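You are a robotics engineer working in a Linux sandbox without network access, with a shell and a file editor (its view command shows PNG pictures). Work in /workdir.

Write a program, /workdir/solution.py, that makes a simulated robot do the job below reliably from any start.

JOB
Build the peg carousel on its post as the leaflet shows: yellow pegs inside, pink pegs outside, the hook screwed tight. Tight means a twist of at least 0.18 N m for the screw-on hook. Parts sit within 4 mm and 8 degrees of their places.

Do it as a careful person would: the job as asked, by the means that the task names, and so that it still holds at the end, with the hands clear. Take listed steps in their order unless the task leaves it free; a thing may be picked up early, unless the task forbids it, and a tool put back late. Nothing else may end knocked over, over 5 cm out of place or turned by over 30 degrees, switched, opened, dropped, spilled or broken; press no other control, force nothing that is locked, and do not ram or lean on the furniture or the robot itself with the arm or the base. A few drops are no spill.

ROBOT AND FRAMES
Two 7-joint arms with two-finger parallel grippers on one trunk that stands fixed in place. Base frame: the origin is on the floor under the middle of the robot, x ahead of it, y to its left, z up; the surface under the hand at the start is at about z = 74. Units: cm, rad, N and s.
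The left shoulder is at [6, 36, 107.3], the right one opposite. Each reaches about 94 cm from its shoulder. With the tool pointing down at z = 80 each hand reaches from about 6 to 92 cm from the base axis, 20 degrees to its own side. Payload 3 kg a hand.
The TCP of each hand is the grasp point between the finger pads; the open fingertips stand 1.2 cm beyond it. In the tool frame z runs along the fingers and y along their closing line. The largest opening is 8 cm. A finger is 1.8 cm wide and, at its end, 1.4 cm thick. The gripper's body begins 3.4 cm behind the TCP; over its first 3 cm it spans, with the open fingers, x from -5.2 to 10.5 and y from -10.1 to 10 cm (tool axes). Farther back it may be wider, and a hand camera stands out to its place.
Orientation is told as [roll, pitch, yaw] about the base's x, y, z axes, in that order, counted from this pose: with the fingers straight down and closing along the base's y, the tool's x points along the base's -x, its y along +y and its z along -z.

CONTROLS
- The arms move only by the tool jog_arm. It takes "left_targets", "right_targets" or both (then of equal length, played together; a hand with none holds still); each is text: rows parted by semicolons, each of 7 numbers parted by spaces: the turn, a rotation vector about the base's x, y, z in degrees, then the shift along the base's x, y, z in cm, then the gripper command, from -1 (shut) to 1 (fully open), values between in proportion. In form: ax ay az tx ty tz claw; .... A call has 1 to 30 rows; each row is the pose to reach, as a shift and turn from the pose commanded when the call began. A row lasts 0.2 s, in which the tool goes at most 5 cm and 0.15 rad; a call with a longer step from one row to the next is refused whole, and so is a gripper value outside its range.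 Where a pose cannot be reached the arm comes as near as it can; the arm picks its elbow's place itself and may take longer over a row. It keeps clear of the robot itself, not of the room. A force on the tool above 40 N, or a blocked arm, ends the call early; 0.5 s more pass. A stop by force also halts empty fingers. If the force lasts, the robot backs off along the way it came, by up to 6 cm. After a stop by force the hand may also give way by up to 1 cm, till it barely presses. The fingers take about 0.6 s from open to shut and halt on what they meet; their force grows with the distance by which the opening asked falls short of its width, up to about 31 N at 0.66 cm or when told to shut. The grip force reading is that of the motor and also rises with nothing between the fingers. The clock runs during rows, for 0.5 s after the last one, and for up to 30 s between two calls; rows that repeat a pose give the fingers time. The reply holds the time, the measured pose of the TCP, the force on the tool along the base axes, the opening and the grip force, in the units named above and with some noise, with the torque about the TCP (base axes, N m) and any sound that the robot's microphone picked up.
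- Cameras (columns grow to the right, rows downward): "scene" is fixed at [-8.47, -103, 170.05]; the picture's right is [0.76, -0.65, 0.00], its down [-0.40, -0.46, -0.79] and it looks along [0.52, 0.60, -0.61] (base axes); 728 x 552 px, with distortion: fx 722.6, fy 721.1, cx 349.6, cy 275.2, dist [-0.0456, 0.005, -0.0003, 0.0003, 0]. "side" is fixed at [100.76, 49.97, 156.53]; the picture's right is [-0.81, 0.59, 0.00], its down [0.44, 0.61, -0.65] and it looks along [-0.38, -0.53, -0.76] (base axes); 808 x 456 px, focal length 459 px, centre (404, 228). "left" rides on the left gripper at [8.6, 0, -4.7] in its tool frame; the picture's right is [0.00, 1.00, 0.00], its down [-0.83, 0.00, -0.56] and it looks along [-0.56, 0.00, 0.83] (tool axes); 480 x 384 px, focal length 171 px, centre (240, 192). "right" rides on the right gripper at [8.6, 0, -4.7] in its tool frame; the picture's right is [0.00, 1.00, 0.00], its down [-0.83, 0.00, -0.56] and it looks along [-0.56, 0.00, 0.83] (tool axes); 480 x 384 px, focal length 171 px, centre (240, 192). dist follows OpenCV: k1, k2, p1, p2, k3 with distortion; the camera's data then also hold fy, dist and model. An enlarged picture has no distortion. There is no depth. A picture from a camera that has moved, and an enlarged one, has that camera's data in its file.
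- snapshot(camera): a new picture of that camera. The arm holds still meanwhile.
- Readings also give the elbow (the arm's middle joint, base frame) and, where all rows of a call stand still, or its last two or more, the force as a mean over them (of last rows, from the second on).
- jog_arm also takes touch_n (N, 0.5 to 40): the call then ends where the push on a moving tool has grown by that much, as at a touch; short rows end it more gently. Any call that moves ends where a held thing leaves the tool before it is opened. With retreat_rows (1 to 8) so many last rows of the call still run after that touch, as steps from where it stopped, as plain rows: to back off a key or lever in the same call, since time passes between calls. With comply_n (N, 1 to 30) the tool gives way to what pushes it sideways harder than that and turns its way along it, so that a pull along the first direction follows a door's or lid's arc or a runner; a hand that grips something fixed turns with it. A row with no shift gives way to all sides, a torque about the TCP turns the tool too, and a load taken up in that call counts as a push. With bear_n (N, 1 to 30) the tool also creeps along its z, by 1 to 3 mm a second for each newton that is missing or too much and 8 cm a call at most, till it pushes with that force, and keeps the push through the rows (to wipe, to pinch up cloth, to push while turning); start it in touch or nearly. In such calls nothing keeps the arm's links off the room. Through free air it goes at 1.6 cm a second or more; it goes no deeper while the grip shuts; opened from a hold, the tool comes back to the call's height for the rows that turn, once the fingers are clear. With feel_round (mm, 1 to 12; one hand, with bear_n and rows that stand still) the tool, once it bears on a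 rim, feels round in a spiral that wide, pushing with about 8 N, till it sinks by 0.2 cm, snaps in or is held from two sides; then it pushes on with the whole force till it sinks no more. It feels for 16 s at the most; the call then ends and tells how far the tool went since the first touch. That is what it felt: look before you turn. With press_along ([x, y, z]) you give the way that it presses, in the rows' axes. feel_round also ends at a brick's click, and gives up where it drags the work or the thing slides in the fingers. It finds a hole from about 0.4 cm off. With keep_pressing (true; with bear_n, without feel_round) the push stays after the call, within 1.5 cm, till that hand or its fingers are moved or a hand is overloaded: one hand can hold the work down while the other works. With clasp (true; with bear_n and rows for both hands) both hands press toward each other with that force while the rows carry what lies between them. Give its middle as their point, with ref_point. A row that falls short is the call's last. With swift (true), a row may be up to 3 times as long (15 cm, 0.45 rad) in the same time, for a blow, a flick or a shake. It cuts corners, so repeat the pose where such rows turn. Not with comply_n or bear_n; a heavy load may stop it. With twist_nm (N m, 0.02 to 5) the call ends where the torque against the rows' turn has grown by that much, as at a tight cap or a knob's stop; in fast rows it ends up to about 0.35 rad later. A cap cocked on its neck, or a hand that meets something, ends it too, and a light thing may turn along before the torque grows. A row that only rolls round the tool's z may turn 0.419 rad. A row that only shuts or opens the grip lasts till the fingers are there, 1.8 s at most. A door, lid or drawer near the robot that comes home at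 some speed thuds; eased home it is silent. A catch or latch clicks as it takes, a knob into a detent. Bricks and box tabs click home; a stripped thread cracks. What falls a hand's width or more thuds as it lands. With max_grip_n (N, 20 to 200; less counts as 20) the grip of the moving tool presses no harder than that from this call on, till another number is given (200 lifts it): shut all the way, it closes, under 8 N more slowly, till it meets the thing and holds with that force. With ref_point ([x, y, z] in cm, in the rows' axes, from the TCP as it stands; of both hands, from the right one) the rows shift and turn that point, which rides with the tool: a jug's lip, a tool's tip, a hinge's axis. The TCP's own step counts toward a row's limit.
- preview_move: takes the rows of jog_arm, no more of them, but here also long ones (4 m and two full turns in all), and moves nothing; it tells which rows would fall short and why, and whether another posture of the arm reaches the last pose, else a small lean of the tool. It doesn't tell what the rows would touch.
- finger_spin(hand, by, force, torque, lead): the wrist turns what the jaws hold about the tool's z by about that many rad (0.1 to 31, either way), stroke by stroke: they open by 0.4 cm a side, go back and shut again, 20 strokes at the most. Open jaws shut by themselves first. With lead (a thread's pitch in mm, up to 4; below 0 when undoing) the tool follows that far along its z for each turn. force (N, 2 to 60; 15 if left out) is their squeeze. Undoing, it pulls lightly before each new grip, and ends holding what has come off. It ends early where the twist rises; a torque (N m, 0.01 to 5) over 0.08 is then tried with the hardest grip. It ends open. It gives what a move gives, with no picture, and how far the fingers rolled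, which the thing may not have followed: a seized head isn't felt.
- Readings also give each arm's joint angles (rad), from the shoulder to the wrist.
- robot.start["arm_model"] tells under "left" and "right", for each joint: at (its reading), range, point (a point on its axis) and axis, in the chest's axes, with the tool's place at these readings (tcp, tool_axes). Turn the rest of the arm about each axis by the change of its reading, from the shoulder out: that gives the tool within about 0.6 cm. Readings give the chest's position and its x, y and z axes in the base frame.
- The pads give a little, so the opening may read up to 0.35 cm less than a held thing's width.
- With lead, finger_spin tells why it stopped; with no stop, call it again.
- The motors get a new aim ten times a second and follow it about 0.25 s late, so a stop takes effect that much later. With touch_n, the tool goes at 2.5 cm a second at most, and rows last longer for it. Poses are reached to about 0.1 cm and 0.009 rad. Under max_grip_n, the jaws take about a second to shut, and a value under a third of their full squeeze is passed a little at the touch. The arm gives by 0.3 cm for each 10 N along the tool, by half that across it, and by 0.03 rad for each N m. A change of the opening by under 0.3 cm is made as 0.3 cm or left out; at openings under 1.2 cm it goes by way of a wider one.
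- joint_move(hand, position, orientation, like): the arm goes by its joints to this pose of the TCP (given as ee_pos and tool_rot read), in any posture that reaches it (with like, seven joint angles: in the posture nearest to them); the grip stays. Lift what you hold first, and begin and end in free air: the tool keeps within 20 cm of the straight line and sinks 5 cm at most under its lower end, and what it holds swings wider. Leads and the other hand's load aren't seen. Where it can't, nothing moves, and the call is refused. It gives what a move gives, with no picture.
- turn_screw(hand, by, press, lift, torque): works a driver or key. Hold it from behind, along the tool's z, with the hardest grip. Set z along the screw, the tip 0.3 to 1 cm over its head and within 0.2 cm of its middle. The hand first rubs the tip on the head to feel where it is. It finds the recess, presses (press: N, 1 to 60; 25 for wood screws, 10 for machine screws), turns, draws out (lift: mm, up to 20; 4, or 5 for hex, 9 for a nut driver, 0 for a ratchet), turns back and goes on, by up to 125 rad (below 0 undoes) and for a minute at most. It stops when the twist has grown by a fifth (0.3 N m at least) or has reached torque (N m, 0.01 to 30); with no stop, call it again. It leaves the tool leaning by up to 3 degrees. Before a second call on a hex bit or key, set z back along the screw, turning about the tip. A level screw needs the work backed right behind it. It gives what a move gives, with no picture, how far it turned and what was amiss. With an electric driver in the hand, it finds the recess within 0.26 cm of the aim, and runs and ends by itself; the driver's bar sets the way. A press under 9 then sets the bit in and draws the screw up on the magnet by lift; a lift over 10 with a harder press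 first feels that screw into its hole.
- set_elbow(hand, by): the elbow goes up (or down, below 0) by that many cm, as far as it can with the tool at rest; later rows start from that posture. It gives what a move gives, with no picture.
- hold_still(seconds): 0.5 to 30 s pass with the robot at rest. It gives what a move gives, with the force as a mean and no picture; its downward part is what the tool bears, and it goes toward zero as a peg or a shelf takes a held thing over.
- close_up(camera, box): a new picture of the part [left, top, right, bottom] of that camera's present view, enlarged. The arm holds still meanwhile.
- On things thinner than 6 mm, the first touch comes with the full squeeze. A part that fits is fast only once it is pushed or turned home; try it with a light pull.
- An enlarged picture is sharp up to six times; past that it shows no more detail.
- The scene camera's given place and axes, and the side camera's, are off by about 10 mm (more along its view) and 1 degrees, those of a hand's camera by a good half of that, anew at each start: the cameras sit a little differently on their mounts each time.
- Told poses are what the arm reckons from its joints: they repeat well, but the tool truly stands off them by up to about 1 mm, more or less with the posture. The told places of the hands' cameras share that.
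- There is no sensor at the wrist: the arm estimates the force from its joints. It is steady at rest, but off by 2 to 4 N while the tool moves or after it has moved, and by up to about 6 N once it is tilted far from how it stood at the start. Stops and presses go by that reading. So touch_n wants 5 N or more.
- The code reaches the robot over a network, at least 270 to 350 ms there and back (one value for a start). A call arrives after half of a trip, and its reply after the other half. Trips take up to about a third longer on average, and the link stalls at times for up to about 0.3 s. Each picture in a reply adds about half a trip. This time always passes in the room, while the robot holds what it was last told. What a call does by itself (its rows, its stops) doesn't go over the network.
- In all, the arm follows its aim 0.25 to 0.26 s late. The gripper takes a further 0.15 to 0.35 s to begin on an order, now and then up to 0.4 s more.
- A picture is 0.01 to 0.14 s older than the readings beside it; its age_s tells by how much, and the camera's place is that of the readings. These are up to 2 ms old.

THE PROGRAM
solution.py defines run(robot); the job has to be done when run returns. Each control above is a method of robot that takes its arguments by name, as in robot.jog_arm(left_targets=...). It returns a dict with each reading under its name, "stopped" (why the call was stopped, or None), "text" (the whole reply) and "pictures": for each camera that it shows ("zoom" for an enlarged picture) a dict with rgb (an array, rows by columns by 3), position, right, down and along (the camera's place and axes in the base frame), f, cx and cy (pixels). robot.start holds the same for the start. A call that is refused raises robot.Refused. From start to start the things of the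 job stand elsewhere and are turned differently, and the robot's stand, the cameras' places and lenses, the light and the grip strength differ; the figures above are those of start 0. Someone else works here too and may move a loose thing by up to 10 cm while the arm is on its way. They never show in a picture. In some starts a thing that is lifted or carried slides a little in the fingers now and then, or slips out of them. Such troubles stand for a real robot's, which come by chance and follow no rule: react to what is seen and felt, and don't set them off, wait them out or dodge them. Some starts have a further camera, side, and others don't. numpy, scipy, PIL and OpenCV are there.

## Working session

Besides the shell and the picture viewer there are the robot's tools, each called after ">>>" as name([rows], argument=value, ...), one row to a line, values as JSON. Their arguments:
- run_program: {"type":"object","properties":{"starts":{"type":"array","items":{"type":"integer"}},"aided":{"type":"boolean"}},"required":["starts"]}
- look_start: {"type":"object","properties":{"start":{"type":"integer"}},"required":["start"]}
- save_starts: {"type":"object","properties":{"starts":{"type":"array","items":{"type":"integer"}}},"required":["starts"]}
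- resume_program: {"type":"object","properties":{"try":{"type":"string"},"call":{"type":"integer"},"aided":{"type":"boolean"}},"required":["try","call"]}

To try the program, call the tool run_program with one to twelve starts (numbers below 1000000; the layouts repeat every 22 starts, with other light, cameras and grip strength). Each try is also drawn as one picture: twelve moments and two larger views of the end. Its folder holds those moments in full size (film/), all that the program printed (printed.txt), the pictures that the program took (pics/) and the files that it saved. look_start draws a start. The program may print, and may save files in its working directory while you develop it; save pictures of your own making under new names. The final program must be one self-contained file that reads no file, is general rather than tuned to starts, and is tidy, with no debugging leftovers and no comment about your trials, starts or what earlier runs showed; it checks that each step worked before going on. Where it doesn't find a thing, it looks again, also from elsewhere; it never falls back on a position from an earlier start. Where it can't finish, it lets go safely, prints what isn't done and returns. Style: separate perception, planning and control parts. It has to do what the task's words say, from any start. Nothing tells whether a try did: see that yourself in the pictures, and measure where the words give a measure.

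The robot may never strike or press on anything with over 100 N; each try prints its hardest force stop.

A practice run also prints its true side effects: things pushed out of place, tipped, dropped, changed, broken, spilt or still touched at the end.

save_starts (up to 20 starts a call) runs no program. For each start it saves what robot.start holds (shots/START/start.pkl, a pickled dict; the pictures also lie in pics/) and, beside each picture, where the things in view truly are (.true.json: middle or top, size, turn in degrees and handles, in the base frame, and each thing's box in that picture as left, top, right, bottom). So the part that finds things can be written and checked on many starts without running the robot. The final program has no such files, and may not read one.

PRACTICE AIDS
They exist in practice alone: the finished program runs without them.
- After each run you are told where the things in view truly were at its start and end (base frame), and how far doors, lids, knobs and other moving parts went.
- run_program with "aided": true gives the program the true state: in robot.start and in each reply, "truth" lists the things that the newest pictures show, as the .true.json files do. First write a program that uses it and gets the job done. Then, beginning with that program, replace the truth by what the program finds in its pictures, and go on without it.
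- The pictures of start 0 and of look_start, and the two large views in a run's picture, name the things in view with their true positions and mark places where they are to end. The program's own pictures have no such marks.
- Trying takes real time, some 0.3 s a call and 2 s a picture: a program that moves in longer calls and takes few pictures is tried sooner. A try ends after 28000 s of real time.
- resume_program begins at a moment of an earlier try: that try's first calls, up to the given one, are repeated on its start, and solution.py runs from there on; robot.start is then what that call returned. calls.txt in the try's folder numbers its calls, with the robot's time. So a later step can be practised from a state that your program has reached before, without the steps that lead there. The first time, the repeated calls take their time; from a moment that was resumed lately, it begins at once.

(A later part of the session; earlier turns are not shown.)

```bash
cd /workdir && cat src/i_skills.py
```

```text
class Worker:
    """The robot's skills. Each checks its own outcome, and raises Trouble with the hand in free air if that is bad."""

    def __init__(self, robot):
        self.rig, self.scene = Rig(robot), Scene()
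        self.hold, self.last_seen, self.mishaps, self.searched = None, None, [], []

    def planner(self):
        return Planner(self.rig, self.scene, self.mishaps)

    def mishap(self, hand, tool, words):
        """A Trouble to raise; later plans shun the tool pose at which it came about."""
        self.mishaps.append((hand, tool))
        return Trouble(words)

    def holds(self, hand):
        return self.hold is not None and self.hold.hand == hand

    # Moving

    def travel(self, hand, target, opening=None):
        """Through free air to a pose; an empty hand's jaws go to the opening on the way."""
        rig, opening = self.rig, None if self.holds(hand) else opening
        route = self.planner().route(hand, target, max(opening or 0, rig.opening(hand)), self.hold)
        if route is None:
            self.draw_back(hand)
            raise self.mishap(hand, target, f"the {hand} hand has no free way")
        if opening:
            rig.claws[hand] = rig.claw_for(opening)
        arrived = rig.follow(hand, *route)
        self.feel_hold()
        if not arrived:
            raise self.mishap(hand, target, f"the {hand} hand didn't get to its goal ({rig.stopped or 'out of reach'})")
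        if opening and abs(rig.opening(hand) - opening) > 0.3:
            rig.set_opening(hand, opening)

    def draw_back(self, hand):
        """Raises the elbows, and feels its way a little up and toward the shoulder if the hand is down low."""
        for each in HANDS:
            self.rig.call("set_elbow", hand=each, by=15)
        tool = self.rig.tool(hand)
        homeward = unit(self.rig.chains[hand].points[0] - tool[:3, 3])
        if tool[2, 3] < TABLE + 28:
            self.rig.glide(hand, shifted(tool, 4 * unit(Z - tool[:3, 2] + 0.5 * homeward)), touch_n=8)

    def park(self, hand):
        if gap(self.rig.tool(hand), PARKED[hand])[0] > 2:
            self.travel(hand, PARKED[hand])

    def go_to_work(self, hand, target, opening=None):
        self.park(OTHER[hand])
        self.travel(hand, target, opening)

    # Looking

    def view_past(self, hand, *zoom):
        """A picture in which a held part only stands in the way."""
        view = self.rig.view(hand, *zoom)
        view.blockers += [self.hold.part.moved(self.carried().at)] if self.hold else []
        return view

    def survey(self):
        """Finds the table and the fixtures from high up, and then the parts and the cameras' true places from nearer."""
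        rig, scene = self.rig, self.scene
        views = [rig.as_view(hand, rig.robot.start["pictures"][hand]) for hand in HANDS]
        for stations in STATIONS:
            for hand in sorted(HANDS, key=lambda hand: -abs(rig.tool(OTHER[hand])[1, 3] - stations[hand][1, 3])):
                self.travel(hand, stations[hand])
            views += [rig.view(hand) for hand in HANDS]
            for view in views[-2:]:
                view.camera.grey = table_grey(view)
            scene.table = Table(views)
            scene.discover(views, scene.FIXTURES, 1)
            if not scene.missing(scene.FIXTURES):
                break
        else:
            raise Trouble("the post, the rack and the leaflet can't all be found")
        post = scene.the("post")
        places, weights = scene.whereabouts(post.middle, 36)
        unseen = weights
        for hand in HANDS:
            earlier, unseen = [], np.maximum(unseen, 0.3 * weights)
            for _ in range(3):
                views.append(self.look_out([hand], places, unseen, earlier)[1])
                unseen = unseen * (1 - 0.75 * made_out(views[-1], places, scene.things))
        views.append(self.close_look(post, POST_SHOULDER + SPIGOT_LENGTH))
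        scene.calibrate(views, list(rig.cameras.values()))
        scene.discover(views)
        self.searched = views
        for view in views:
            view.forget_workings()

    def look_out(self, hands, places, weights, earlier, zoom=()):
        """Takes one of the hands to where it sees much of the weighted places, and gives it with its picture."""
        lookout = self.planner().lookout(hands, places, weights, earlier, self.hold)
        if lookout is None:
            raise Trouble("there is no place to look from")
        hand, tool = lookout
        self.go_to_work(hand, tool, MAX_OPENING)
        earlier.append(tool)
        return hand, self.view_past(hand, *zoom)

    def close_look(self, thing, height, radius=7.5, earlier=None):
        """An enlarged picture of a thing from above."""
        ring = thing.at[:3, 3] + Z * height + polygon(8) @ np.eye(2, 3) * 0.6 * radius
        return self.look_out(HANDS, ring, np.ones(8), [] if earlier is None else earlier, (thing.middle, radius))[1]

    def search(self):
        """Looks for what is missing, first where it was last seen and then ever farther round."""
        scene, views, earlier = self.scene, self.searched, []
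        middle = scene.the("post").middle if self.last_seen is None else self.last_seen
        unseen = 1.0
        for spread in (12, 14, 18, 24, 30, 40, 50, 60, 70, 80) if not views else (80,) * 8:
            places, weights = scene.whereabouts(middle, spread)
            weights = weights * unseen * (0.001 + scene.suspicion(views, places) ** 2)
            views.append(self.look_out(HANDS, places, weights, earlier)[1])
            del earlier[:-1]
            scene.review(views[-1])
            scene.discover(views[-4:])
            scene.discover_aloft(views[-2:])
            if not scene.missing():
                break
            unseen = unseen * (1 - 0.8 * made_out(views[-1], places, scene.things))
        views.clear()

    def look_at(self, hand, part):
        """Sees exactly where a loose part lies, from the hand above it."""
        view = self.view_past(hand, part.middle, part.shape.radius + 3.5)
        if not self.scene.refit(part, [view], 1.0, 0.25, PROPPED):
            self.forget(part)
            self.scene.review(self.view_past(hand))
            raise Trouble(f"the {part.kind} isn't where it was")
        self.scene.review(view)

    def forget(self, part):
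        self.last_seen, self.searched = part.middle, []
        self.scene.things.remove(part)

    # Holding

    def carried(self):
        """The held part, at the pose that the tool gives it."""
        hold = self.hold
        hold.part.at = self.rig.tool(hold.hand) @ inverse(hold.grip)
        return hold.part

    def feel_hold(self):
        """Gives the held part up for lost if the jaws have shut on nothing."""
        hold = self.hold
        if hold and self.rig.stopped:
            self.rig.call("hold_still", seconds=1)
        if hold and self.rig.opening(hold.hand) < 0.4:
            self.forget(self.carried())
            self.hold = None
            self.rig.set_opening(hold.hand, min(hold.site.width + LET_GO, MAX_OPENING))
            raise Trouble(f"the {hold.part.kind} isn't in the {hold.hand} hand")

    def see_hold(self, views=None):
        """Sees how the part sits in the fingers, and tells whether that is much as it was thought to."""
        self.feel_hold()
        hold, part, tool = self.hold, self.carried(), self.rig.tool(self.hold.hand)
        before = part.at
        if not self.scene.see_in_hand(part, tool, views or [self.rig.view(hold.hand, part.middle, part.shape.radius + 2)]):
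            hold.unsure = True
            raise Trouble(f"the {part.kind} can't be made out in the {hold.hand} hand")
        hold.grip = inverse(part.at) @ tool
        far, angle = gap(spun(part.at, before) if hold.site.closing is None or part.shape is PEG else part.at, before)
        return far < 0.5 and angle < 0.15

    def let_go(self, way):
        """Opens the hand a little and draws it back."""
        hold, rig = self.hold, self.rig
        self.carried().state, self.hold = "loose", None
        rig.set_opening(hold.hand, min(rig.opening(hold.hand) + LET_GO, MAX_OPENING))
        rig.glide(hold.hand, shifted(rig.tool(hold.hand), 0.4 * way), touch_n=12)
        if not rig.stopped:
            rig.glide(hold.hand, shifted(rig.tool(hold.hand), 0.6 * way))

    def pick(self, pick):
        rig, hand, part = self.rig, pick.hold.hand, pick.hold.part
        self.go_to_work(hand, pick.hover, pick.opening)
        for _ in range(3):
            self.look_at(hand, part)
            planned, pick = pick, self.planner().repick(pick)
            if pick is None:
                raise self.mishap(hand, planned.tool, f"the {part.kind} can't be gripped as planned")
            if gap(pick.hover, rig.tool(hand))[0] < 0.8 and abs(pick.opening - planned.opening) < 0.1:
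                break
            self.travel(hand, pick.hover, pick.opening)
        rig.glide(hand, pick.hover, shifted(pick.tool, unit(pick.way) * 3.5))
        if not rig.glide(hand, pick.tool, touch_n=9) and gap(rig.tool(hand), pick.tool)[0] > 0.25:
            rig.glide(hand, pick.hover)
            self.scene.review(rig.view(hand))
            raise self.mishap(hand, pick.tool, f"the fingers met something on the way to the {part.kind}")
        if abs(rig.shut(hand) - pick.hold.site.width + 0.1) > 0.6:
            rig.set_opening(hand, pick.opening)
            rig.glide(hand, pick.hover)
            self.scene.review(rig.view(hand))
            raise self.mishap(hand, pick.tool, f"the fingers missed the {part.kind}")
        self.hold, part.state = pick.hold, "held"
        part.lay_at.append(part.middle)
        rig.glide(hand, pick.hover)
        self.see_hold()

    def push(self, push):
        """With the held peg or the shut fingers, once a closer look bears the plan out."""
        rig, hand, part = self.rig, push.hand, push.part
        before, marks = part.at, apply(part.at, part.shape.core)
        self.look_at(self.look_out([hand], marks, np.ones(len(marks)), [])[0], part)
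        far, angle = gap(spun(part.at, before) if part.shape.rolls else part.at, before)
        if far > 0.3 or angle > 0.1:
            return
        self.go_to_work(hand, shifted(push.tool, push.way))
        if self.hold and not self.see_hold():
            return
        if not self.hold:
            rig.shut(hand)
        rig.glide(hand, shifted(push.tool, unit(push.way) * 3.5))
        if rig.glide(hand, push.tool, touch_n=7):
            rig.glide(hand, shifted(push.tool, push.stroke), step=0.5, touch_n=8)
        moved = rig.tool(hand)[:3, 3] - push.tool[:3, 3]
        rig.glide(hand, shifted(rig.tool(hand), -0.15 * unit(push.stroke) + push.way))
        self.mishaps.append((hand, push.tool))
        part.at = shifted(part.at, moved * (0.6, 0.6, 0))
        self.forget(part)

    def put_down(self, lay):
        rig, hand, part = self.rig, self.hold.hand, self.hold.part
        self.go_to_work(hand, lay.hover)
        if not self.hold.unsure and not self.see_hold():
            return
        rig.glide(hand, shifted(lay.tool, Z * 3.5))
        self.feel_hold()
        rig.glide(hand, lay.tool, touch_n=7)
        self.feel_hold()
        self.let_go(lay.way)
        self.look_at(hand, part)

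    def lower_and_let_go(self):
        """Takes the held part straight down till it meets something, and leaves it there."""
        hand, part = self.hold.hand, self.carried()
        self.rig.glide(hand, shifted(self.rig.tool(hand), Z * (TABLE - part.skin()[:, 2].min())), touch_n=6)
        self.mishaps.append((hand, self.rig.tool(hand)))
        self.let_go(Z * 12)
        self.forget(part)

    def hand_over(self, other, at):
        rig, hold, part = self.rig, self.hold, self.hold.part
        back, opening = pose(-Z * STAND_OFF), min(other.site.width + LET_GO, MAX_OPENING)
        self.go_to_work(hold.hand, at @ hold.grip)
        self.travel(other.hand, at @ other.grip @ back, opening)
        if not self.see_hold([rig.view(hand, self.carried().middle, part.shape.radius + 2) for hand in HANDS]):
            return
        target = (spun(part.at, at) if other.site.closing is None else part.at) @ other.grip
        rig.glide(other.hand, target @ back, target @ pose(-Z * 2.5))
        there = rig.glide(other.hand, target, touch_n=8)
        if not there or abs(rig.shut(other.hand) - other.site.width + 0.1) > 0.4:
            rig.set_opening(other.hand, opening)
            rig.glide(other.hand, target @ back)
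            self.feel_hold()
            raise self.mishap(other.hand, target, f"the {other.hand} hand didn't get hold of the {part.kind}")
        self.let_go(-STAND_OFF * rig.tool(hold.hand)[:3, 2])
        self.hold, part.state = Hold(other.hand, part, other.site, inverse(part.at) @ rig.tool(other.hand)), "held"
        rig.glide(other.hand, rig.tool(other.hand) @ back)
        self.see_hold()

    # Mounting

    def aim(self, seat):
        """Hovers the part over its place by pictures that show both. Gives the tool's last pose, unless the part has slid."""
        rig, hold, part = self.rig, self.hold, self.hold.part
        lift, tool = Z * (FITTINGS[part.kind].entry + HOVER), seat.tool
        for _ in range(4):
            goal = seat.carrier.at @ seat.place
            view = rig.view(hold.hand, (self.carried().middle + goal[:3, 3] - Z * 2) / 2, part.shape.radius + 4.5)
            if not self.see_hold([view]):
                return None
            if sighting(seat.carrier, view, [part, *self.scene.present()])[0] > 0.3:
                self.scene.refit(seat.carrier, [view], 0.55, 0.08, CARRYING, [part])
            goal = seat.carrier.at @ seat.place
            tool = (spun(goal, part.at) if part.shape.rolls else goal) @ hold.grip
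            far, angle = gap(shifted(tool, lift), rig.tool(hold.hand))
            rig.glide(hold.hand, shifted(tool, lift))
            if far < 0.3 and angle < 0.04:
                break
        return tool

    def mount(self, seat):
        rig, hand, part = self.rig, self.hold.hand, self.hold.part
        fitting = FITTINGS[part.kind]
        hover = shifted(seat.tool, Z * (fitting.entry + HOVER))
        self.go_to_work(hand, shifted(hover, Z * 0.7))
        tool = self.aim(seat)
        if tool is None:
            return
        rig.glide(hand, shifted(tool, -Z * 0.2), touch_n=fitting.push)
        self.feel_hold()
        if rig.tool(hand)[2, 3] - tool[2, 3] > 0.35 and not self.feel_in(seat):
            rig.glide(hand, shifted(rig.tool(hand), Z * (hover[2, 3] - rig.tool(hand)[2, 3])))
            raise self.mishap(hand, seat.tool, f"the {part.kind} doesn't go on")
        if part.shape is HOOK:
            self.stroke(hand, STROKE, bear_n=4)
        self.let_go(Z * 5)
        self.check_mounted(part, seat.carrier.at @ seat.place, rig.view(hand, part.middle, part.shape.radius + 2))

    def feel_in(self, seat):
        """Feels round for the part's place. Tells whether the part is on, if not quite home where it is an arm."""
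        rig, hold, part = self.rig, self.hold, self.hold.part
        fitting = FITTINGS[part.kind]
        rig.call("jog_arm", **rig.targets(hold.hand, rig.rows(hold.hand, [rig.tool(hold.hand)] * 2)),
                 bear_n=fitting.push, feel_round=4, press_along=[0, 0, -1])
        self.feel_hold()
        if part.shape is ARM:
            self.see_hold()
        height = self.carried().at[2, 3] - (seat.carrier.at @ seat.place)[2, 3]
        return height < (fitting.entry - 1 if part.shape is ARM else 0.35)

    def press_home(self, part, goal):
        """Presses the part down if it has stuck on the way to its place. Tells whether it is seen home then."""
        rig, (x, y, height) = self.rig, part.at[:3, 3] - goal[:3, 3]
        stuck = part.shape is not HOOK and np.hypot(x, y) < 0.7 and 0.2 < height < FITTINGS[part.kind].entry - 0.5
        press = self.planner().press(part, goal) if stuck else None
        if press is None:
            return False
        hand, tool = press
        self.go_to_work(hand, shifted(tool, Z * (height + 3)))
        rig.shut(hand)
        rig.glide(hand, tool, touch_n=15)
        rig.glide(hand, shifted(tool, Z * 6))
        rig.set_opening(hand, SCREW_OPENING)
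        return self.scene.sits_home(part, goal, [rig.view(hand, part.middle, part.shape.radius + 2)])

    def check_mounted(self, part, goal, view):
        """By this picture, or else by one from elsewhere. A part that can't be got home is looked for anew."""
        if not self.scene.sits_home(part, goal, [view]):
            other = self.close_look(part, 0, part.shape.radius + 2, [view.blockers[0].at])
            if not (self.scene.sits_home(part, goal, [other]) or self.press_home(part, goal)):
                self.forget(part)
                raise Trouble(f"the {part.kind} isn't seen in its place")
        part.state = "mounted"

    def arm_views(self):
        """Goes round the carousel, and gives each of its arms with an enlarged picture of it."""
        unseen, earlier = self.scene.of("arm", "mounted"), []
        while unseen and len(earlier) < 7:
            holes = [apply(arm.at, [(x, 0, ARM_SOCKET_TOP) for x in ARM_HOLES.values()]) for arm in unseen]
            hand, whole = self.look_out(HANDS, np.vstack(holes), np.ones(2 * len(holes)), earlier)
            for arm, places in list(zip(unseen, holes)):
                if made_out(whole, places, self.scene.things).min() > 0.5 - 0.06 * len(earlier):
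                    unseen.remove(arm)
                    yield arm, self.rig.view(hand, arm.middle, 8)
        if unseen:
            raise Trouble("not all arms of the carousel can be seen")

    def inspect(self):
        """Sees how the arms stand now that the hook holds them, and that the pegs so far hang in them."""
        scene, doubtful = self.scene, []
        hub = scene.the("hub")
        for arm, view in self.arm_views():
            level = pose((*arm.at[:2, 3], hub.at[2, 3] + HUB_DECK), frame(hub.at[:3, 2], arm.at[:3, 0]))
            trial = arm.moved(level)
            if not scene.refit(trial, [view], 0.55, 0.08, CARRYING, without=arm):
                doubtful.append((arm, level, view))
            arm.at = trial.at
            for kind in ("yellow peg", "pink peg"):
                goal = arm.at @ FITTINGS[kind].places[0]
                doubtful += [(peg, goal, view) for peg in scene.of(kind, "mounted")
                             if gap(peg.at, goal)[0] < 2.5 and not scene.sits_home(peg, goal, [view])]
        for part, goal, view in doubtful:
            self.check_mounted(part, goal, view)

    # Screwing

    def round_post(self, hand, angle, swing, lead=0.0):
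        """Poses that turn the tool clockwise about the hub's axis, and sink it by `lead` for each whole turn."""
        axis, tool = self.scene.the("hub").at[:3, 3], self.rig.tool(hand)
        angles = np.linspace(0, angle, 2 + int(abs(angle) / swing))[1:]
        return [shifted(twisted(tool, np.r_[0, 0, 0, -Z * a], axis), -Z * lead * a / (2 * np.pi)) for a in angles]

    def stroke(self, hand, angle, swing=0.13, **options):
        rows = self.rig.rows(hand, self.round_post(hand, angle, swing, HOOK_PITCH))
        self.rig.jog(hand, rows, **options)

    def see_hook(self, hand):
        hook = self.scene.the("hook")
        if not self.scene.refit(hook, [self.rig.view(hand, hook.middle, 6)], 0.3, 0.3, SETTLING):
            self.forget(hook)
            raise Trouble("the hook isn't seen in its place")

    def reach_for_hook(self):
        """Puts the open fingers round the top of the mounted hook. Gives the hand."""
        rig, hook = self.rig, self.scene.the("hook")
        options = self.planner().screwing_grips(hook)
        if not options:
            raise Trouble("no hand can turn the hook")
        hand, tool = options[0]
        self.go_to_work(hand, shifted(tool, Z * 5), SCREW_OPENING)
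        self.see_hook(hand)
        tools = [at for _, at in self.planner().screwing_grips(hook, [hand]) if gap(at, tool)[1] < 1]
        tool = tools[0] if tools else tool
        rig.glide(hand, shifted(tool, Z * 5))
        if not rig.glide(hand, tool, touch_n=8):
            rig.glide(hand, shifted(tool, Z * 5))
            raise self.mishap(hand, tool, "the fingers met the hook")
        return hand

    def leave_hook(self, hand):
        self.rig.set_opening(hand, SCREW_OPENING)
        self.rig.glide(hand, shifted(self.rig.tool(hand), Z * 6))
        self.see_hook(hand)

    def grip_ring(self, hand):
        if not 0.4 < self.rig.shut(hand) < 1.5:
            self.leave_hook(hand)
            raise Trouble("the fingers missed the hook's ring")

    def twist_held(self, hand):
        """How much the twist on the wrist drops as the fingers open; the reading's drift is the same both times."""
        held = self.rig.twist(hand)
        self.rig.set_opening(hand, 2.5)
        return held - self.rig.twist(hand)

    def turn_hook(self, hand, twists):
        """One stroke, in small steps where the twist is up. Notes the twists felt, and tells whether the hook is tight."""
        rig, hook = self.rig, self.scene.the("hook")
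        left = min(STROKE, rig.joints(hand)[6] - rig.chains[hand].low[6] - 0.45)
        while left > 0.03:
            self.grip_ring(hand)
            before = rig.tool(hand)
            self.stroke(hand, min(0.05 if twists[-1] > 0.1 else STROKE / 2, left), 0.06, twist_nm=0.22)
            left -= max(-rotvec(rig.tool(hand)[:3, :3] @ before[:3, :3].T)[2], 0.01)
            hook.at = rig.tool(hand) @ inverse(before) @ hook.at
            twists.append(self.twist_held(hand))
            if twists[-1] > TIGHT and twists[-2] > 0.6 * TIGHT:
                return True
        return False

    def screw_hook(self):
        """Turns the hook half a turn at a time till it is well tight, and sees that it has come down on the arms."""
        rig, hand, twists = self.rig, self.reach_for_hook(), [0.0]
        for _ in range(12):
            tight = self.turn_hook(hand, twists)
            if tight:
                break
            rig.set_opening(hand, SCREW_OPENING)
            if not rig.glide(hand, *self.round_post(hand, -STROKE, 0.5)):
                break
        self.leave_hook(hand)
        if not tight or self.scene.the("hook").at[2, 3] - self.scene.the("hub").at[2, 3] > HUB_SHOULDER + 0.35:
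            raise Trouble("the hook isn't screwed down")

    def turn_carousel(self, angle):
        """By the hook, clockwise, within the play that the hub has on the post."""
        hand = self.reach_for_hook()
        self.grip_ring(hand)
        self.stroke(hand, angle, 0.02)
        for part in (thing for thing in self.scene.things if thing.state == "mounted"):
            part.at = twisted(part.at, np.r_[0, 0, 0, -Z * angle], self.scene.the("hub").at[:3, 3])
        self.leave_hook(hand)

    def true_up(self):
        """Checks the carousel, and sets it in the middle of its play on the post."""
        self.inspect()
        for _ in range(2):
            twist = self.scene.twist_on_post()
            if abs(twist) < 0.017:
                break
            self.turn_carousel(np.clip(twist, -0.06, 0.06))
            self.inspect()
```

```bash
cd /workdir && cat src/j_job.py src/f_room.py
```

```text
# ======================================================================================================================
# The job
# ======================================================================================================================

class Job:
    """Does the leaflet's steps in their order, deciding each move from what is known just then."""
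    STEPS = ("hub", "arm", "hook", "yellow peg", "pink peg")
    MOST_TROUBLES, MOST_MOVES, MOST_SHOVES = 15, 130, 20

    def __init__(self, robot):
        self.worker = Worker(robot)
        self.scene = self.worker.scene
        self.surveyed = self.tight = self.trued = self.checked = False
        self.purpose, self.given_up_on, self.shoves = "mount", [], 0

    def left(self, kind):
        return kinds()[kind].count - len(self.scene.of(kind, "mounted"))

    def step(self):
        """The kind of part whose turn it is."""
        return next((kind for kind in self.STEPS if self.left(kind)), None)

    def undone(self):
        """What remains to be done, in words."""
        words = [f"{self.left(kind)} x {kind} to mount" for kind in self.STEPS if self.left(kind)]
        return words + ["the hook to screw tight"] * (not self.tight) + ["the last check"] * (not self.checked)

    def progress(self):
        return sum(thing.state == "mounted" for thing in self.scene.things) + self.surveyed + self.tight

    def do(self):
        """Goes on as long as there is progress to show for the moves made and the troubles met."""
        moves = troubles = farthest = 0
        while self.undone() and troubles < self.MOST_TROUBLES and moves < self.MOST_MOVES:
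            try:
                self.next_move()
            except Exception as trouble:
                print(f"Trying again: {trouble}.")
                troubles += 1
            moves += 1
            if self.progress() > farthest:
                moves, troubles, self.shoves, farthest = 0, 0, 0, self.progress()
                self.worker.mishaps.clear()

    def next_move(self):
        worker, scene = self.worker, self.scene
        if not self.surveyed:
            worker.survey()
            self.surveyed = True
        elif worker.hold and self.purpose != "shove":
            self.go_on(worker.hold)
        elif scene.missing() not in ([], self.given_up_on):
            worker.search()
            self.given_up_on = scene.missing()
        elif worker.hold:
            self.shove_with(worker.hold)
        elif not self.left("hook") and not self.tight:
            worker.screw_hook()
            self.tight = True
        elif self.tight and not self.trued:
            self.trued = True
            worker.true_up()
        elif self.step():
            self.fetch(self.step())
        else:
            worker.true_up()
            self.checked = True

    def take(self, pick, purpose):
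        """Makes the pick, if there is one, and tells whether there was."""
        if pick:
            self.purpose = purpose
            self.worker.pick(pick)
        return bool(pick)

    def borrow(self, plan):
        """Picks up a peg to shove with, if there are stuck parts that it would help with, and tells whether so."""
        pegs = [part for part in self.scene.loose_parts() + self.scene.of(self.step(), "mounted") if part.shape is PEG]
        pick = self.shoves < self.MOST_SHOVES and plan.stuck_parts() and plan.borrowing(plan.stuck_parts(), pegs)
        self.shoves += 2 * bool(pick)
        return self.take(pick, "shove")

    def shove(self, plan, parts, pushers):
        """Shoves one of the parts toward the open, if that can be done, and tells whether so."""
        push = self.shoves < self.MOST_SHOVES and plan.push(parts, pushers)
        if push:
            self.shoves += 1
            self.worker.push(push)
        return bool(push)

    def fetch(self, kind):
        """Picks up a part that the carousel would hem in, or else one to mount, or makes one of them free to pick up."""
        plan, parts = self.worker.planner(), self.scene.of(kind, "loose")
        if not parts:
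            self.given_up_on = []
            raise Trouble(f"no {kind} is in sight")
        parts.sort(key=lambda part: np.linalg.norm(part.middle - self.scene.the("post").middle))
        if kind in ("hub", "arm") and self.clear_ground(plan):
            return
        pick = plan.pick_to_mount(parts)
        if pick and pick.cost < AWKWARD:
            self.take(pick, "mount")
            return
        shift = plan.best_pick([part for part in parts if len(part.lay_at) < 4], plan.cost_to_lay)
        if not (self.take(shift if shift and shift.cost < AWKWARD else plan.blocker(parts), "shift")
                or self.borrow(plan) or self.take(pick, "mount") or self.take(shift, "shift")
                or self.shove(plan, parts, [Pusher(hand) for hand in HANDS])):
            raise Trouble(f"no {kind} can be gripped")

    def clear_ground(self, plan):
        """Makes a move toward getting the parts out of tight places while there is room. Tells whether there was any."""
        parts, first = [part for part in plan.would_be_trapped() if len(part.lay_at) < 4], self.step() == "hub"
        pick = plan.best_pick(parts, plan.cost_to_lay)
        return (self.take(pick if pick and pick.cost < AWKWARD else plan.blocker(parts), "shift")
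                or first and self.borrow(plan) or self.take(pick, "shift")
                or first and self.shove(plan, plan.stuck_parts(), [Pusher(hand) for hand in HANDS]))

    def shove_with(self, hold):
        """Gets the borrowed peg held by its head, and shoves with it for as long as that is of use."""
        plan = self.worker.planner()
        handover = not (hold.endways or hold.unsure) and plan.handover(hold, plan.head_takeovers(hold))
        if handover:
            self.worker.hand_over(*handover)
        elif hold.unsure or not hold.endways or not self.shove(plan, plan.stuck_parts(), [Pusher(hold.hand, hold)]):
            self.purpose = "mount"

    def go_on(self, hold):
        """Mounts the held part, or hands it to the hand that can, or lays it where it is better placed."""
        worker, plan = self.worker, self.worker.planner()
        if self.purpose == "mount" and hold.part.kind == self.step() and not hold.unsure:
            if plan.seats(hold):
                return worker.mount(plan.seats(hold)[0])
            handover = plan.handover(hold, plan.takeovers(hold)) or plan.handover(hold, plan.relays(hold))
            if handover:
                return worker.hand_over(*handover)
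        lay = plan.spot(hold)
        if lay:
            return worker.put_down(lay)
        handover = plan.handover(hold, plan.side_takeovers(hold))
        if handover:
            return worker.hand_over(*handover)
        worker.lower_and_let_go()
        raise Trouble(f"there was no better place to put the {hold.part.kind} down")

    def wind_up(self):
        """Puts down what is held and takes both hands away."""
        worker = self.worker
        self.purpose = "mount" if self.purpose == "shove" else "shift"
        for attempt in range(6):
            try:
                if worker.hold and attempt < 3:
                    self.go_on(worker.hold)
                elif worker.hold:
                    worker.lower_and_let_go()
                else:
                    for hand in sorted(HANDS, key=lambda hand: -gap(worker.rig.tool(hand), PARKED[hand])[0]):
                        worker.park(hand)
                    return
            except Exception as trouble:
                print(f"While winding up: {trouble}.")


def run(robot):
    job = Job(robot)
    job.do()
    job.wind_up()
    print(f"Not done: {', '.join(job.undone())}." if job.undone() else "The carousel is built.")


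# ======================================================================================================================
# Planning, part 2: the free room, routes through it, and places to look from
# ======================================================================================================================

PARKED = {"left": downward((20, 66, 112), 0.6), "right": downward((20, -66, 112), -0.6)}
STATIONS = [{"left": downward((55, 20, 112), 0, 0.25), "right": downward((55, -34, 112), 0, 0.25)},
            {"left": downward((50, 24, 114), -0.8, 0.3), "right": downward((50, -30, 114), 0.8, 0.3)},
            {"left": downward((64, 12, 113), 0.5, 0.3), "right": downward((64, -40, 113), -0.5, 0.3)}]


class Room:
    """What a hand has to keep clear of: the table, the wall behind it, some things, and points on the other arm."""

    def __init__(self, things, wall, arm):
        self.things, self.wall, self.arm = things, wall, arm

    @cached_property
    def fine(self):
        return np.vstack([self.arm, *(thing.skin() for thing in self.things)])

    @cached_property
    def rough(self):
        return np.vstack([self.arm, *(apply(thing.at, thing.shape.rough_skin) for thing in self.things)])

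    @cached_property
    def tree(self):
        return cKDTree(self.rough)

    @cached_property
    def fine_tree(self):
        return cKDTree(self.fine)

    def walls(self, tools, corners):
        """How near these corners, riding with each tool pose, come to the table or the wall."""
        ahead = (tools[:, 0, :3] @ corners.T).max(1) + tools[:, 0, 3]
        return np.minimum(lowest(tools, corners) - TABLE, self.wall - ahead)

    def for_body(self, tools, fine=True):
        return np.minimum(body_clearance(tools, self.fine if fine else self.rough), self.walls(tools, GRIPPER_BODY.corners))

    def for_load(self, tools, load, fine=False):
        """The clearance of points that ride with the tool."""
        points = np.einsum("nij,mj->nmi", tools[:, :3, :3], load) + tools[:, None, :3, 3]
        free = (self.fine_tree if fine else self.tree).query(points, distance_upper_bound=1 if fine else 5)[0]
        return np.minimum(free.min(1), self.walls(tools, load))

    def for_arm(self, chain, postures):
        middles, radii = chain.balls(postures)
        free = np.minimum(self.tree.query(middles, distance_upper_bound=20)[0], self.wall - middles[..., 0])
        return (np.minimum(free, middles[..., 2] - TABLE) - radii).min(1)

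    def for_travel(self, tools, opening, load):
        parts = [self.for_body(tools, False), finger_clearance(tools, opening, self.rough),
                 tools[:, 2, 3] - fingertip_depth(tools, opening) - TABLE]
        return np.minimum.reduce(parts + ([] if load is None else [self.for_load(tools, load)]))


class Router:
    """Finds ways through a room for one hand, with its jaws at some opening and with the points of its load."""

    def __init__(self, chain, room, opening, load):
        self.chain, self.room, self.opening, self.load = chain, room, opening, load

    def clearance(self, tools):
        return self.room.for_travel(np.array(tools), self.opening, self.load)

    def route(self, start, posture, target):
        """Poses and postures that lead to the target: straight over the top, or else drawing back at either end."""
        final, cost = self.chain.best_postures(target, posture)
        if np.isinf(cost[0]):
            return None
        ends = [self.retreats(start, posture), self.retreats(target, final[0])]
        pairs = sorted(itertools.product(*ends), key=lambda pair: len(pair[0][0]) + len(pair[1][0]))
        for (out, out_postures), (back, back_postures) in pairs[:12]:
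            over = self.over_the_top(out[-1], out_postures[-1], back[-1], back_postures[-1])
            if over:
                return (np.concatenate([out[1:], over[0], back[-2::-1]]),
                        np.concatenate([out_postures[1:], over[1], back_postures[-2::-1]]))
        return None

    def retreats(self, tool, posture):
        """Straight ways from a pose on which the room gets no tighter, the first of no length."""
        homeward = unit((self.chain.points[0] - tool[:3, 3]) * (1, 1, 0))
        outward = Y * np.sign(self.chain.points[0, 1])
        found = [(tool[None], posture[None])]
        for shift in (-9 * tool[:3, 2], 14 * outward, 14 * homeward + 5 * Z, 22 * unit(outward - tool[:3, 2])):
            path = np.concatenate([[tool], steps_through([tool, shifted(tool, shift)], 2, 1)])
            postures, reached = self.chain.solve(path, [posture] * len(path))
            free = self.clearance(path), self.room.for_arm(self.chain, postures)
            if reached.all() and all(each.min() > min(each[0] - 0.2, 2) for each in free):
                found.append((path, postures))
        return found

    def over_the_top(self, start, posture, target, final):
        """The lowest free way that goes up, across with the wrist turning evenly, and down."""
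        chain, room = self.chain, self.room
        count = 2 + int(max(gap(start, target)[0] / 3, np.abs(final - posture).max() / 0.12))
        shares = np.linspace(0, 1, count)[:, None]
        between = posture + shares * (final - posture)
        arc = chain.forward(between)[2]
        arc[0], arc[-1] = start, target
        line = start[:3, 3] + shares * (target[:3, 3] - start[:3, 3])
        at_ends = np.minimum(self.clearance([start, target]) - 0.25, 0.5)
        arm_at_ends = min(room.for_arm(chain, np.array([posture, final])).min() - 0.5, 2.5)
        for floor, places in itertools.product(np.arange(line[:, 2].min(), 126, 3.5), (line, arc[:, :3, 3])):
            across = arc.copy()
            across[:, :2, 3], across[:, 2, 3] = places[:, :2], np.maximum(line[:, 2], floor)
            up, down = steps_through([start, across[0]], 2, 1), steps_through([across[-1], target], 2, 1)
            wanted = np.concatenate([up, across[1:], down])
            postures, reached = chain.solve(wanted, np.vstack([[posture] * len(up), between[1:], [final] * len(down)]))
            path = np.where(reached[:, None, None], wanted, chain.forward(postures)[2])
            away = [np.linalg.norm(path[:, :2, 3] - end[:2, 3], axis=1)
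                    + 10 * np.linalg.norm(rotation_errors(path[:, :3, :3], end[None, :3, :3]), axis=1)
                    for end in (start, target)]
            needed = np.minimum(2.2, (at_ends[:, None] + 0.3 * np.array(away)).min(0))
            if (np.abs(np.diff(postures, axis=0)).max() < 0.7 and room.for_arm(chain, postures).min() > arm_at_ends
                    and (self.clearance(path) > needed).all()):
                return path, postures
        return None


def milestones(postures):
    """Indices of some of the postures, near enough each other for the joints to go straight from one to the next."""
    travelled = np.r_[0, np.abs(np.diff(postures, axis=0)).max(1).cumsum()] // 0.5
    return [*np.flatnonzero(np.diff(travelled)), len(postures) - 1]


def clear_sight(eye, places, things):
    """Whether each place can be seen from the eye, past those of the things that stand tall."""
    clear = np.ones(len(places), bool)
    for thing in things:
        if thing.middle[2] > TABLE + 2.5:
            back = inverse(thing.at)
            clear &= ~thing.shape.hides(apply(back, eye), apply(back, places), -0.2, 0.97)
    return clear


def in_free_view(local):
    """Whether points, given in a hand camera's frame, lie in that part of its picture which the gripper leaves free."""
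    x, y, z = np.moveaxis(local, -1, 0)
    return (np.abs(x) < 1.3 * z) & (y > -1.05 * z) & (y < 0.36 * z)


def detail(eye, places):
    """From 0 to 1, how well a hand camera makes out small things at these places."""
    offsets = eye - places
    return np.minimum(30 * offsets[:, 2] / (offsets ** 2).sum(1), 1) ** 2


def made_out(view, places, things):
    """From 0 to 1, how well a picture has shown each place."""
    return detail(view.eye, places) * clear_sight(view.eye, places, things) * in_free_view(apply(inverse(view.at), places))


def lookouts(table, things, places, weights):
    """Tool poses over the table, and how much of the weighted places the hand's camera would make out from each."""
    turns = np.array([downward((0, 0, 0), yaw, 0.35) for yaw in all_round(8)])
    cameras = turns @ CAMERA_MOUNT
    tools, gains = [], []
    for eye in (table.places(9, 0) + Z * (TABLE + np.array([24, 35]))[:, None, None]).reshape(-1, 3):
        worth = weights * detail(eye, places)
        if worth.sum() > 0.03 * weights.sum():
            gains += list(in_free_view((places - eye) @ cameras[:, :3, :3]) @ (worth * clear_sight(eye, places, things)))
            tools += [shifted(tool, eye - camera[:3, 3]) for tool, camera in zip(turns, cameras)]
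    return np.array(tools), np.array(gains)
```

```bash
cd /workdir && sed -n 1,380p src/g_plan.py
```

```text
# ======================================================================================================================
# Planning, part 3: how each part gets from where it lies to its place
# ======================================================================================================================

@dataclass(eq=False)
class Site:
    """A place to grip a part. The jaws close along a given line of the part, or else along any line across its z.
    The fingertips go no more than `sink` below it. Where it `aligns`, jaws that come askew turn the part straight."""
    point: tuple
    width: float
    cost: float
    closing: np.ndarray = None
    sink: float = 0.6
    aligns: bool = False


HOOK_TOP = HOOK_RING_MIDDLE + HOOK_RING_RADIUS
SITES = {
    PEG: [Site((0, 0, -2.75), 1.56, 0.0), Site((0, 0, -3.1), 1.56, 0.15, aligns=True), Site((0, 0, -0.6), 2.2, 0.1),
          Site((0, 0, -4.3), 1.1, 0.35, aligns=True), Site((0, 0, -PEG_LENGTH / 2), PEG_LENGTH, 0.8, Z)],
    ARM: [*(Site((x, 0, 0.6), ARM_WIDTH, cost, Y, aligns=x < 9)
            for x, cost in ((4, 0.0), (5.5, 0.1), (7.5, 0.3), (9.5, 0.5), (11.4, 0.8))),
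          *(Site((x, 0, 0.6), ARM_THICKNESS, 0.2, Z, 1.2) for x in (3.2, 8, 11.4)),
          Site((0, 0, 1.9), 1.86, 0.5, Y, 1.2), Site((0, 0, 2.1), 2.05, 0.7, X)],
    HUB: [Site((0, 0, 6.6), 1.6, 0.0, sink=0.55), Site((0, 0, 1.1), 3.7, 0.2, sink=1.5)],
    HOOK: [Site((0, 0, 1.9), 3.0, 0.0, sink=1.5), Site((0, 0, HOOK_TOP - 0.25), 2 * HOOK_WIRE, 0.2, Y, 1.5),
           Site((0, 0, 0.25), 5.8, 0.5, sink=1.5), Site((0, 0, 3.5), 2 * HOOK_WIRE, 0.5, Y, 1.5)],
}
GRADES, AWKWARD = (-1, 0.3, 0.7, 1.3, 9), 2.3
FINISHED_CAROUSEL = Shape([lathe([(7.0, 16.5), (14.5, 16.5)], 16)], spacing=0.8)
HOVER, LET_GO, STAND_OFF, LIFT = 1.5, 1.4, 6.0, Z * 7
STROKE, SCREW_OPENING, TIGHT = np.pi, 6.5, 0.31


@dataclass
class Grip:
    """A tool pose at a part, which takes up `span` between the open jaws, and lies at `rest` once they are shut."""
    site: Site
    tool: np.ndarray
    rest: np.ndarray
    span: float
    cost: float


@dataclass
class Hold:
    """A part in a hand; `grip` is the tool's pose in the part's frame."""
    hand: str
    part: Thing
    site: Site
    grip: np.ndarray
    unsure: bool = False

    @property
    def load(self):
        """Points on the part, in the tool's frame."""
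        return apply(inverse(self.grip), self.part.shape.rough_skin)

    @property
    def endways(self):
        """Whether the part's z runs along the fingers."""
        return self.grip[2, 2] < -0.95


@dataclass
class Pick:
    """A tool pose at a part on the table, with the jaws' opening and the shift by which the hand comes and goes."""
    hold: Hold
    tool: np.ndarray
    opening: float
    way: np.ndarray
    cost: float

    @property
    def hover(self):
        return shifted(self.tool, self.way)


@dataclass
class Push:
    """A shove for a part: from a tool pose by `stroke`; the hand comes and goes along `way`."""
    hand: str
    part: Thing
    tool: np.ndarray
    stroke: np.ndarray
    way: np.ndarray
    cost: float


@dataclass
class Seat:
    """A free place on a carrier, in its frame, and the tool's pose once the part is in it."""
    carrier: Thing
    place: np.ndarray
    tool: np.ndarray
    cost: float


def closing_lines(site, at, headings):
    """The lines along which the jaws may close on a site of a part at that pose, each with a cost."""
    axis = at[:3, 2]
    if site.closing is not None:
        line = at[:3, :3] @ site.closing
        return [(unit(line * (1, 1, abs(line[2]) > 0.25)), 0.0)] if abs(line[2]) < 0.6 else []
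    if abs(axis[2]) > 0.95:
        return [(at[:3, :3] @ heading(angle), 0.0) for angle in headings]
    return [(rot(axis * roll) @ unit(np.cross(axis, Z)), 2 * abs(roll)) for roll in (0, -0.17, 0.17)]


def grips_on(shape, at, floor, headings=all_round(12, 0.5), sites=None):
    """Ways to grip a part at that pose with the fingertips over a floor, the plainest first."""
    grips = []
    for site in sites or SITES[shape]:
        point = apply(at, site.point)
        lowest_tip = max(floor + 0.15, point[2] - site.sink)
        for (line, cost), side in itertools.product(closing_lines(site, at, headings), (1, -1)):
            y = side * line
            for pitch in np.radians(range(-60, 61, 15)):
                z = rot(y * pitch) @ unit(y * y[2] - Z)
                tool = pose(point, np.column_stack([np.cross(y, z), y, z]))
                rise = max(0, lowest_tip + fingertip_depth(tool[None], site.width + 1.2)[0] - point[2])
                if FINGER_REACH * np.cos(pitch) + 0.8 * abs(np.sin(pitch)) - rise > 0.25:
                    grips.append(Grip(site, shifted(tool, Z * rise), at, site.width,
                                      site.cost + cost + 0.3 * abs(pitch) + 0.8 * pitch ** 2))
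    if grips:
        tools, widths = np.array([grip.tool for grip in grips]), [grip.span for grip in grips]
        grips = itertools.compress(grips, finger_clearance(tools, widths, apply(at, shape.skin)) > -0.25)
    return sorted(grips, key=lambda grip: grip.cost)


def skewed_grips(part):
    """Grips on a part that lies flat, with the jaws askew to it."""
    grips, skin = [], part.skin()
    flat = skin[:, 2].max() < TABLE + (2.5 if part.shape is PEG else ARM_SOCKET_TOP + 0.3)
    for site, skew in itertools.product(SITES[part.shape], (-0.75, -0.5, -0.25, 0.25, 0.5, 0.75)):
        if flat and site.aligns:
            rest = twisted(part.at, np.r_[0, 0, 0, Z * skew], apply(part.at, site.point))
            for grip in grips_on(part.shape, rest, TABLE, sites=[site]):
                x, y, z = np.abs(apply(inverse(grip.tool), skin)).T
                grip.span, grip.cost = 2 * y[(x < 1.2) & (z < 3.4)].max(), grip.cost + GRADES[3] + abs(skew)
                grips += [grip] * int(grip.span < MAX_OPENING - 0.8 and abs(grip.tool[2, 1]) < 0.1)
    return grips


def along(tools, ways, shares):
    """Each tool pose at these shares of its way, as one list."""
    out = np.repeat(tools, len(shares), axis=0)
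    out[:, :3, 3] += (np.broadcast_to(ways, (len(tools), 3))[:, None] * np.reshape(shares, (-1, 1))).reshape(-1, 3)
    return out


def least(values, count):
    """The least of each run of values, where they make up `count` equal runs."""
    return values.reshape(count, -1).min(1)


def finger_skin(opening):
    one = FINGER.skin + Y * opening / 2
    return np.vstack([one, one * (1, -1, 1)])


def beside(hold, others):
    """Those of the (cost, hold) options in which a second hand can come to the part and the first hand leave it."""
    if not others or hold.site.width + LET_GO > MAX_OPENING:
        return []
    tools = np.array([inverse(hold.grip) @ other.grip for _, other in others])
    widths = np.array([other.site.width for _, other in others])
    giver = np.vstack([GRIPPER_BODY.rough_skin, finger_skin(hold.site.width), finger_skin(hold.site.width + LET_GO)])
    body, tips = np.full((2, len(tools)), np.inf)
    for share, coming in itertools.product((0, 0.15, 0.3, 0.6, 1), (False, True)):
        good = np.flatnonzero((body > 0.9) & (tips > 0.25))
        if len(good):
            passing = along(tools[good], STAND_OFF * (-tools[good, :3, 2] if coming else Z), [share])
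            body[good] = np.minimum(body[good], body_clearance(passing, giver))
            tips[good] = np.minimum(tips[good], finger_clearance(passing, widths[good] + LET_GO * coming, giver))
    tightness = 0.4 * np.maximum(2.5 - body, 0) + np.maximum(0.6 - tips, 0) + 0.05 * (1 - np.abs(tools[:, 1, 1]))
    good = np.flatnonzero((body > 0.9) & (tips > 0.25))
    return sorted(((others[k][0] + tightness[k], others[k][1]) for k in good), key=lambda option: option[0])


def all_spins(options, count):
    """The (cost, hold) options, those on a round site at so many turns about it."""
    return [(cost, Hold(hold.hand, hold.part, hold.site, turn(Z * spin) @ hold.grip))
            for cost, hold in options for spin in (all_round(count) if hold.site.closing is None else [0])]


class Pusher:
    """What a hand shoves with: its shut fingers, or the blade of a peg that it holds by the head."""

    def __init__(self, hand, hold=None):
        self.hand, self.hold = hand, hold
        self.opening, self.radius = (hold.site.width, 0.6) if hold else (0.0, 1.45)
        self.points = apply(inverse(hold.grip), PEG.skin[::12]) if hold else finger_skin(0)[::4]
        self.tip = apply(inverse(hold.grip), Z * (0.6 - PEG_LENGTH)) if hold else Z * 0.7

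    def turns(self, yaw):
        """Tool poses with the tip just over the table at the origin, each with a cost."""
        leans = [np.zeros(3), *(lean * heading(yaw + way) for lean in (0.1, 0.22, 0.4, 0.6, 0.8, 1.0) for way in all_round(8))]
        tools = np.array([turn(lean) @ downward((0, 0, 0), yaw + spin) @ pose(-self.tip) for lean in leans for spin in all_round(8)])
        tools[:, 2, 3] += TABLE + 0.25 - lowest(tools, self.points)
        return tools, 0.6 * np.linalg.norm(leans, axis=1).repeat(8)


class Planner:
    """Plans among some things as they stand now. The hand that isn't working is taken to be parked."""

    def __init__(self, rig, scene, mishaps, things=None):
        self.rig, self.scene, self.chains, self.mishaps = rig, scene, rig.chains, mishaps
        self.things = scene.present() if things is None else things
        self.wall = scene.table.high[0] + 1 if scene.table else 200.0
        self.memory = {}

    def among(self, things):
        return Planner(self.rig, self.scene, self.mishaps, things)

    def remembered(self, key, work):
        if key not in self.memory:
            self.memory[key] = work()
        return self.memory[key]

    def room(self, hand, *without):
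        def work():
            chain, other = self.chains[OTHER[hand]], Thing("gripper", gripper_shape(MAX_OPENING), PARKED[OTHER[hand]])
            things = [thing for thing in self.things if thing not in without]
            return Room([other, *things], self.wall, chain.skin(chain.best_postures(other.at)[0]))

        return self.remembered((hand, *(thing for thing in without if thing in self.things)), work)

    def route(self, hand, target, opening, hold):
        """From where the hand is now, past the other arm as that stands now."""
        rig, other = self.rig, OTHER[hand]
        things, load = [*self.things, rig.gripper(other)], None
        if hold and hold.hand == hand:
            load = hold.load
        elif hold:
            things.append(hold.part.moved(rig.tool(other) @ inverse(hold.grip)))
        room = Room(things, self.wall, self.chains[other].skin(rig.joints(other)))
        return Router(self.chains[hand], room, opening, load).route(rig.tool(hand), rig.joints(hand), target)

    def within_reach(self, hand, tools):
        """Whether the arm is long enough to put its wrist behind each tool pose."""
        return np.linalg.norm(tools[:, :3, 3] - 20.7 * tools[:, :3, 2] - self.chains[hand].points[0], axis=1) < 81

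    def strain(self, hand, tools, ways, room):
        """How awkward it is for the arm to be at each tool pose and a way off it; infinite where it can't be."""
        chain = self.chains[hand]
        costs = np.full(len(tools), np.inf)
        ways = np.broadcast_to(ways, (len(tools), 3))
        index = np.flatnonzero(self.within_reach(hand, tools))
        if len(index):
            postures, cost = chain.best_postures(tools[index])
            lifted, reached = chain.solve(along(tools[index], ways[index], [1]), postures)
            free = np.minimum(room.for_arm(chain, postures), room.for_arm(chain, lifted)) > 0.7
            costs[index] = np.where(reached & free, np.maximum(cost, chain.strain(lifted)[0]), np.inf)
        for failed in (tool for which, tool in self.mishaps if which == hand):
            off = failed[:3, 3] - tools[:, :3, 3]
            off -= ways * np.clip((off * ways).sum(1) / (ways ** 2).sum(1), 0, 1)[:, None]
            far, alike = np.linalg.norm(off, axis=1), np.abs(tools - failed)[:, :3, :3].max((1, 2)) < 0.2
            costs += 0.35 * (far < 4) + 1.0 * (far < 1.5) * alike
        return costs

    # Looking

    def lookout(self, hands, places, weights, earlier, hold):
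        """A hand, and a pose from which it sees much of these places, turned unlike the earlier poses."""
        tools, gains = lookouts(self.scene.table, self.things, places, weights)
        for tool in earlier:
            gains = gains * np.minimum(0.1 + (1 - tools[:, :3, 1] @ tool[:3, 1]), 1)
        options = []
        for hand in hands:
            reach = np.linalg.norm(tools[:, :2, 3] - self.chains[hand].points[0, :2], axis=1)
            index = np.argsort(-gains * (reach < 78) * (reach > 25))[:150]
            index = index[self.room(hand).for_travel(tools[index], MAX_OPENING, hold and hold.load) > 2.5]
            merits = gains[index] / (1 + self.strain(hand, tools[index], Z, self.room(hand)))
            options += [(merit, hand, tools[k]) for merit, k in zip(merits, index) if merit > 0]
        return max(options, key=lambda option: option[0])[1:] if options else None

    # Picking

    def lifts_freely(self, part, at, way):
        """Whether the part can leave a pose along a way without catching on what it doesn't stand in already."""
        lifted = part.moved(at)
        for other in near(part, self.things, 2 + np.linalg.norm(way)):
            points = other.skin()
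            points = points[np.linalg.norm(points - lifted.middle - way / 2, axis=1)
                            < part.shape.radius + np.linalg.norm(way) / 2]
            if len(points) and not self.scene.stands_in(part, other):
                gaps = [lifted.distance(points - share * way).min() for share in np.linspace(0, 1, 12)]
                if gaps[0] > -0.35 and min(gaps) < min(gaps[0], 0) - 0.25:
                    return False
        return True

    def access(self, hand, part, grips, ways):
        """For each grip, the best opening for coming in along its way, and a cost for how tight that is."""
        room, count = self.room(hand, part), len(grips)
        tools, spans = np.array([grip.tool for grip in grips]), np.array([grip.span for grip in grips])
        passing = along(tools, ways, (0, 0.12, 0.3, 0.55, 1))
        body = least(np.minimum(room.for_body(passing), body_clearance(passing, part.skin()) + 0.4), count)
        plays = np.minimum(np.array([[0.9], [0.55], [0.3]]), (MAX_OPENING - spans) / 2)
        above = along(tools, ways, (0.1, 0.2, 0.3, 0.42, 0.55))
        fingers = np.array([least(np.minimum(finger_clearance(passing, openings, room.fine),
                                             finger_clearance(above, openings, part.skin()) + 0.1), count)
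                            for openings in np.repeat(spans + 2 * plays, 5, axis=1)]).clip(None, plays)
        best = fingers.argmax(0), np.arange(count)
        shut = finger_clearance(tools, [grip.site.width for grip in grips], room.fine)
        free = (body > 0.45) & (fingers[best] > 0.15) & (shut > -0.05)
        tightness = 0.4 * np.maximum(1.5 - body, 0) + 1.2 * np.maximum(0.55 - fingers[best], 0)
        return spans + 2 * plays[best], np.where(free, tightness, np.inf)

    def can_leave(self, part, grip, way):
        """Whether the part is free to turn straight in the jaws, and then to go along the way."""
        def work():
            swept = np.vstack([apply(blend(part.at, grip.rest, share), part.shape.core) for share in (0.5, 1)])
            others = [other for other in near(part, self.things, 6) if grip.rest is not part.at]
            turns = all(other.distance(swept).min() > 0.15 for other in others)
            return turns and self.lifts_freely(part, grip.rest, way)

        return self.remembered((part, *grip.rest.round(2).ravel(), *way.round()), work)

    def picks(self, part, grips, hands=HANDS):
        """Those of the grips that a hand can take the part by, the best first."""
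        options = [(grip.cost, grip, LIFT) for grip in grips]
        options += [(grip.cost + 0.2, grip, -grip.tool[:3, 2] * (12 if grip.tool[2, 2] > -0.9 else 7)) for grip in grips
                    if grip.tool[2, 2] > (-0.98 if part.shape is HOOK else -0.9)]
        picks = []
        for hand in hands if options else ():
            costs, chosen, ways = (np.array(column) for column in zip(*options))
            tools, room = np.array([grip.tool for grip in chosen]), self.room(hand, part)
            index = np.flatnonzero(room.for_body(tools) > 0.45)
            costs[index] += self.strain(hand, tools[index], ways[index], room)
            index = [k for k in index if costs[k] < 5 and self.can_leave(part, chosen[k], ways[k])]
            for k, opening, tightness in zip(index, *self.access(hand, part, chosen[index], ways[index])) if index else ():
                hold = Hold(hand, part, chosen[k].site, inverse(chosen[k].rest) @ tools[k])
                picks += [Pick(hold, tools[k], opening, ways[k], costs[k] + tightness)] * int(np.isfinite(tightness))
        return sorted(picks, key=lambda pick: pick.cost)

    def grips(self, part, skewed):
        return self.remembered((part, "grips", skewed), lambda: grips_on(part.shape, part.at, TABLE)
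                               + (skewed_grips(part) if skewed else []))

    def graded_picks(self, part, grade):
        """The picks by grips from the plainest (grade 0) to the most awkward (3)."""
        low, high = GRADES[grade:grade + 2]
        return self.remembered((part, "picks", grade), lambda: self.picks(
            part, [grip for grip in self.grips(part, grade == 3) if low < grip.cost <= high]))

    def repick(self, pick):
        """The like pick once the part has been seen anew."""
        part = pick.hold.part
        skewed = gap(pick.tool @ inverse(pick.hold.grip), part.at)[1] > 0.15
        grips = [grip for grip in self.grips(part, skewed)
                 if grip.site is pick.hold.site and gap(grip.tool, pick.tool)[1] < 0.35]
        picks = self.picks(part, grips, [pick.hold.hand])
        return min(picks, key=lambda like: like.cost + 2 * gap(like.tool, pick.tool)[1], default=None)

    def best_pick(self, parts, onward=lambda hold: 0, grades=range(4)):
        """A good pick of one of the parts, counting in the cost of going on with it."""
        best, least_cost = None, np.inf
        for grade, part in itertools.product(grades, parts):
            if least_cost < 0.9 + 0.6 * grade:
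                break
            for pick in self.graded_picks(part, grade)[:12]:
                cost = pick.cost + onward(pick.hold) if pick.cost < least_cost else np.inf
                if cost < least_cost:
                    best, least_cost = pick, cost
        return best

    # Mounting

    def seats(self, hold):
        """For each free place that the hand can put the part in as it holds it, the best way; the easiest first."""
        def work():
            options = [(carrier, place @ turn(Z * spin), k) for k, (carrier, place) in enumerate(self.scene.free_places(hold.part.kind))
                       for spin in fitting.spins]
            tools = np.array([carrier.at @ place @ hold.grip for carrier, place, _ in options])
            passing = along(tools, Z * (fitting.entry + HOVER), (0, 0.3, 1))
            body = least(room.for_body(passing), len(tools))
            fingers = finger_clearance(tools, hold.site.width + LET_GO, room.fine)
```

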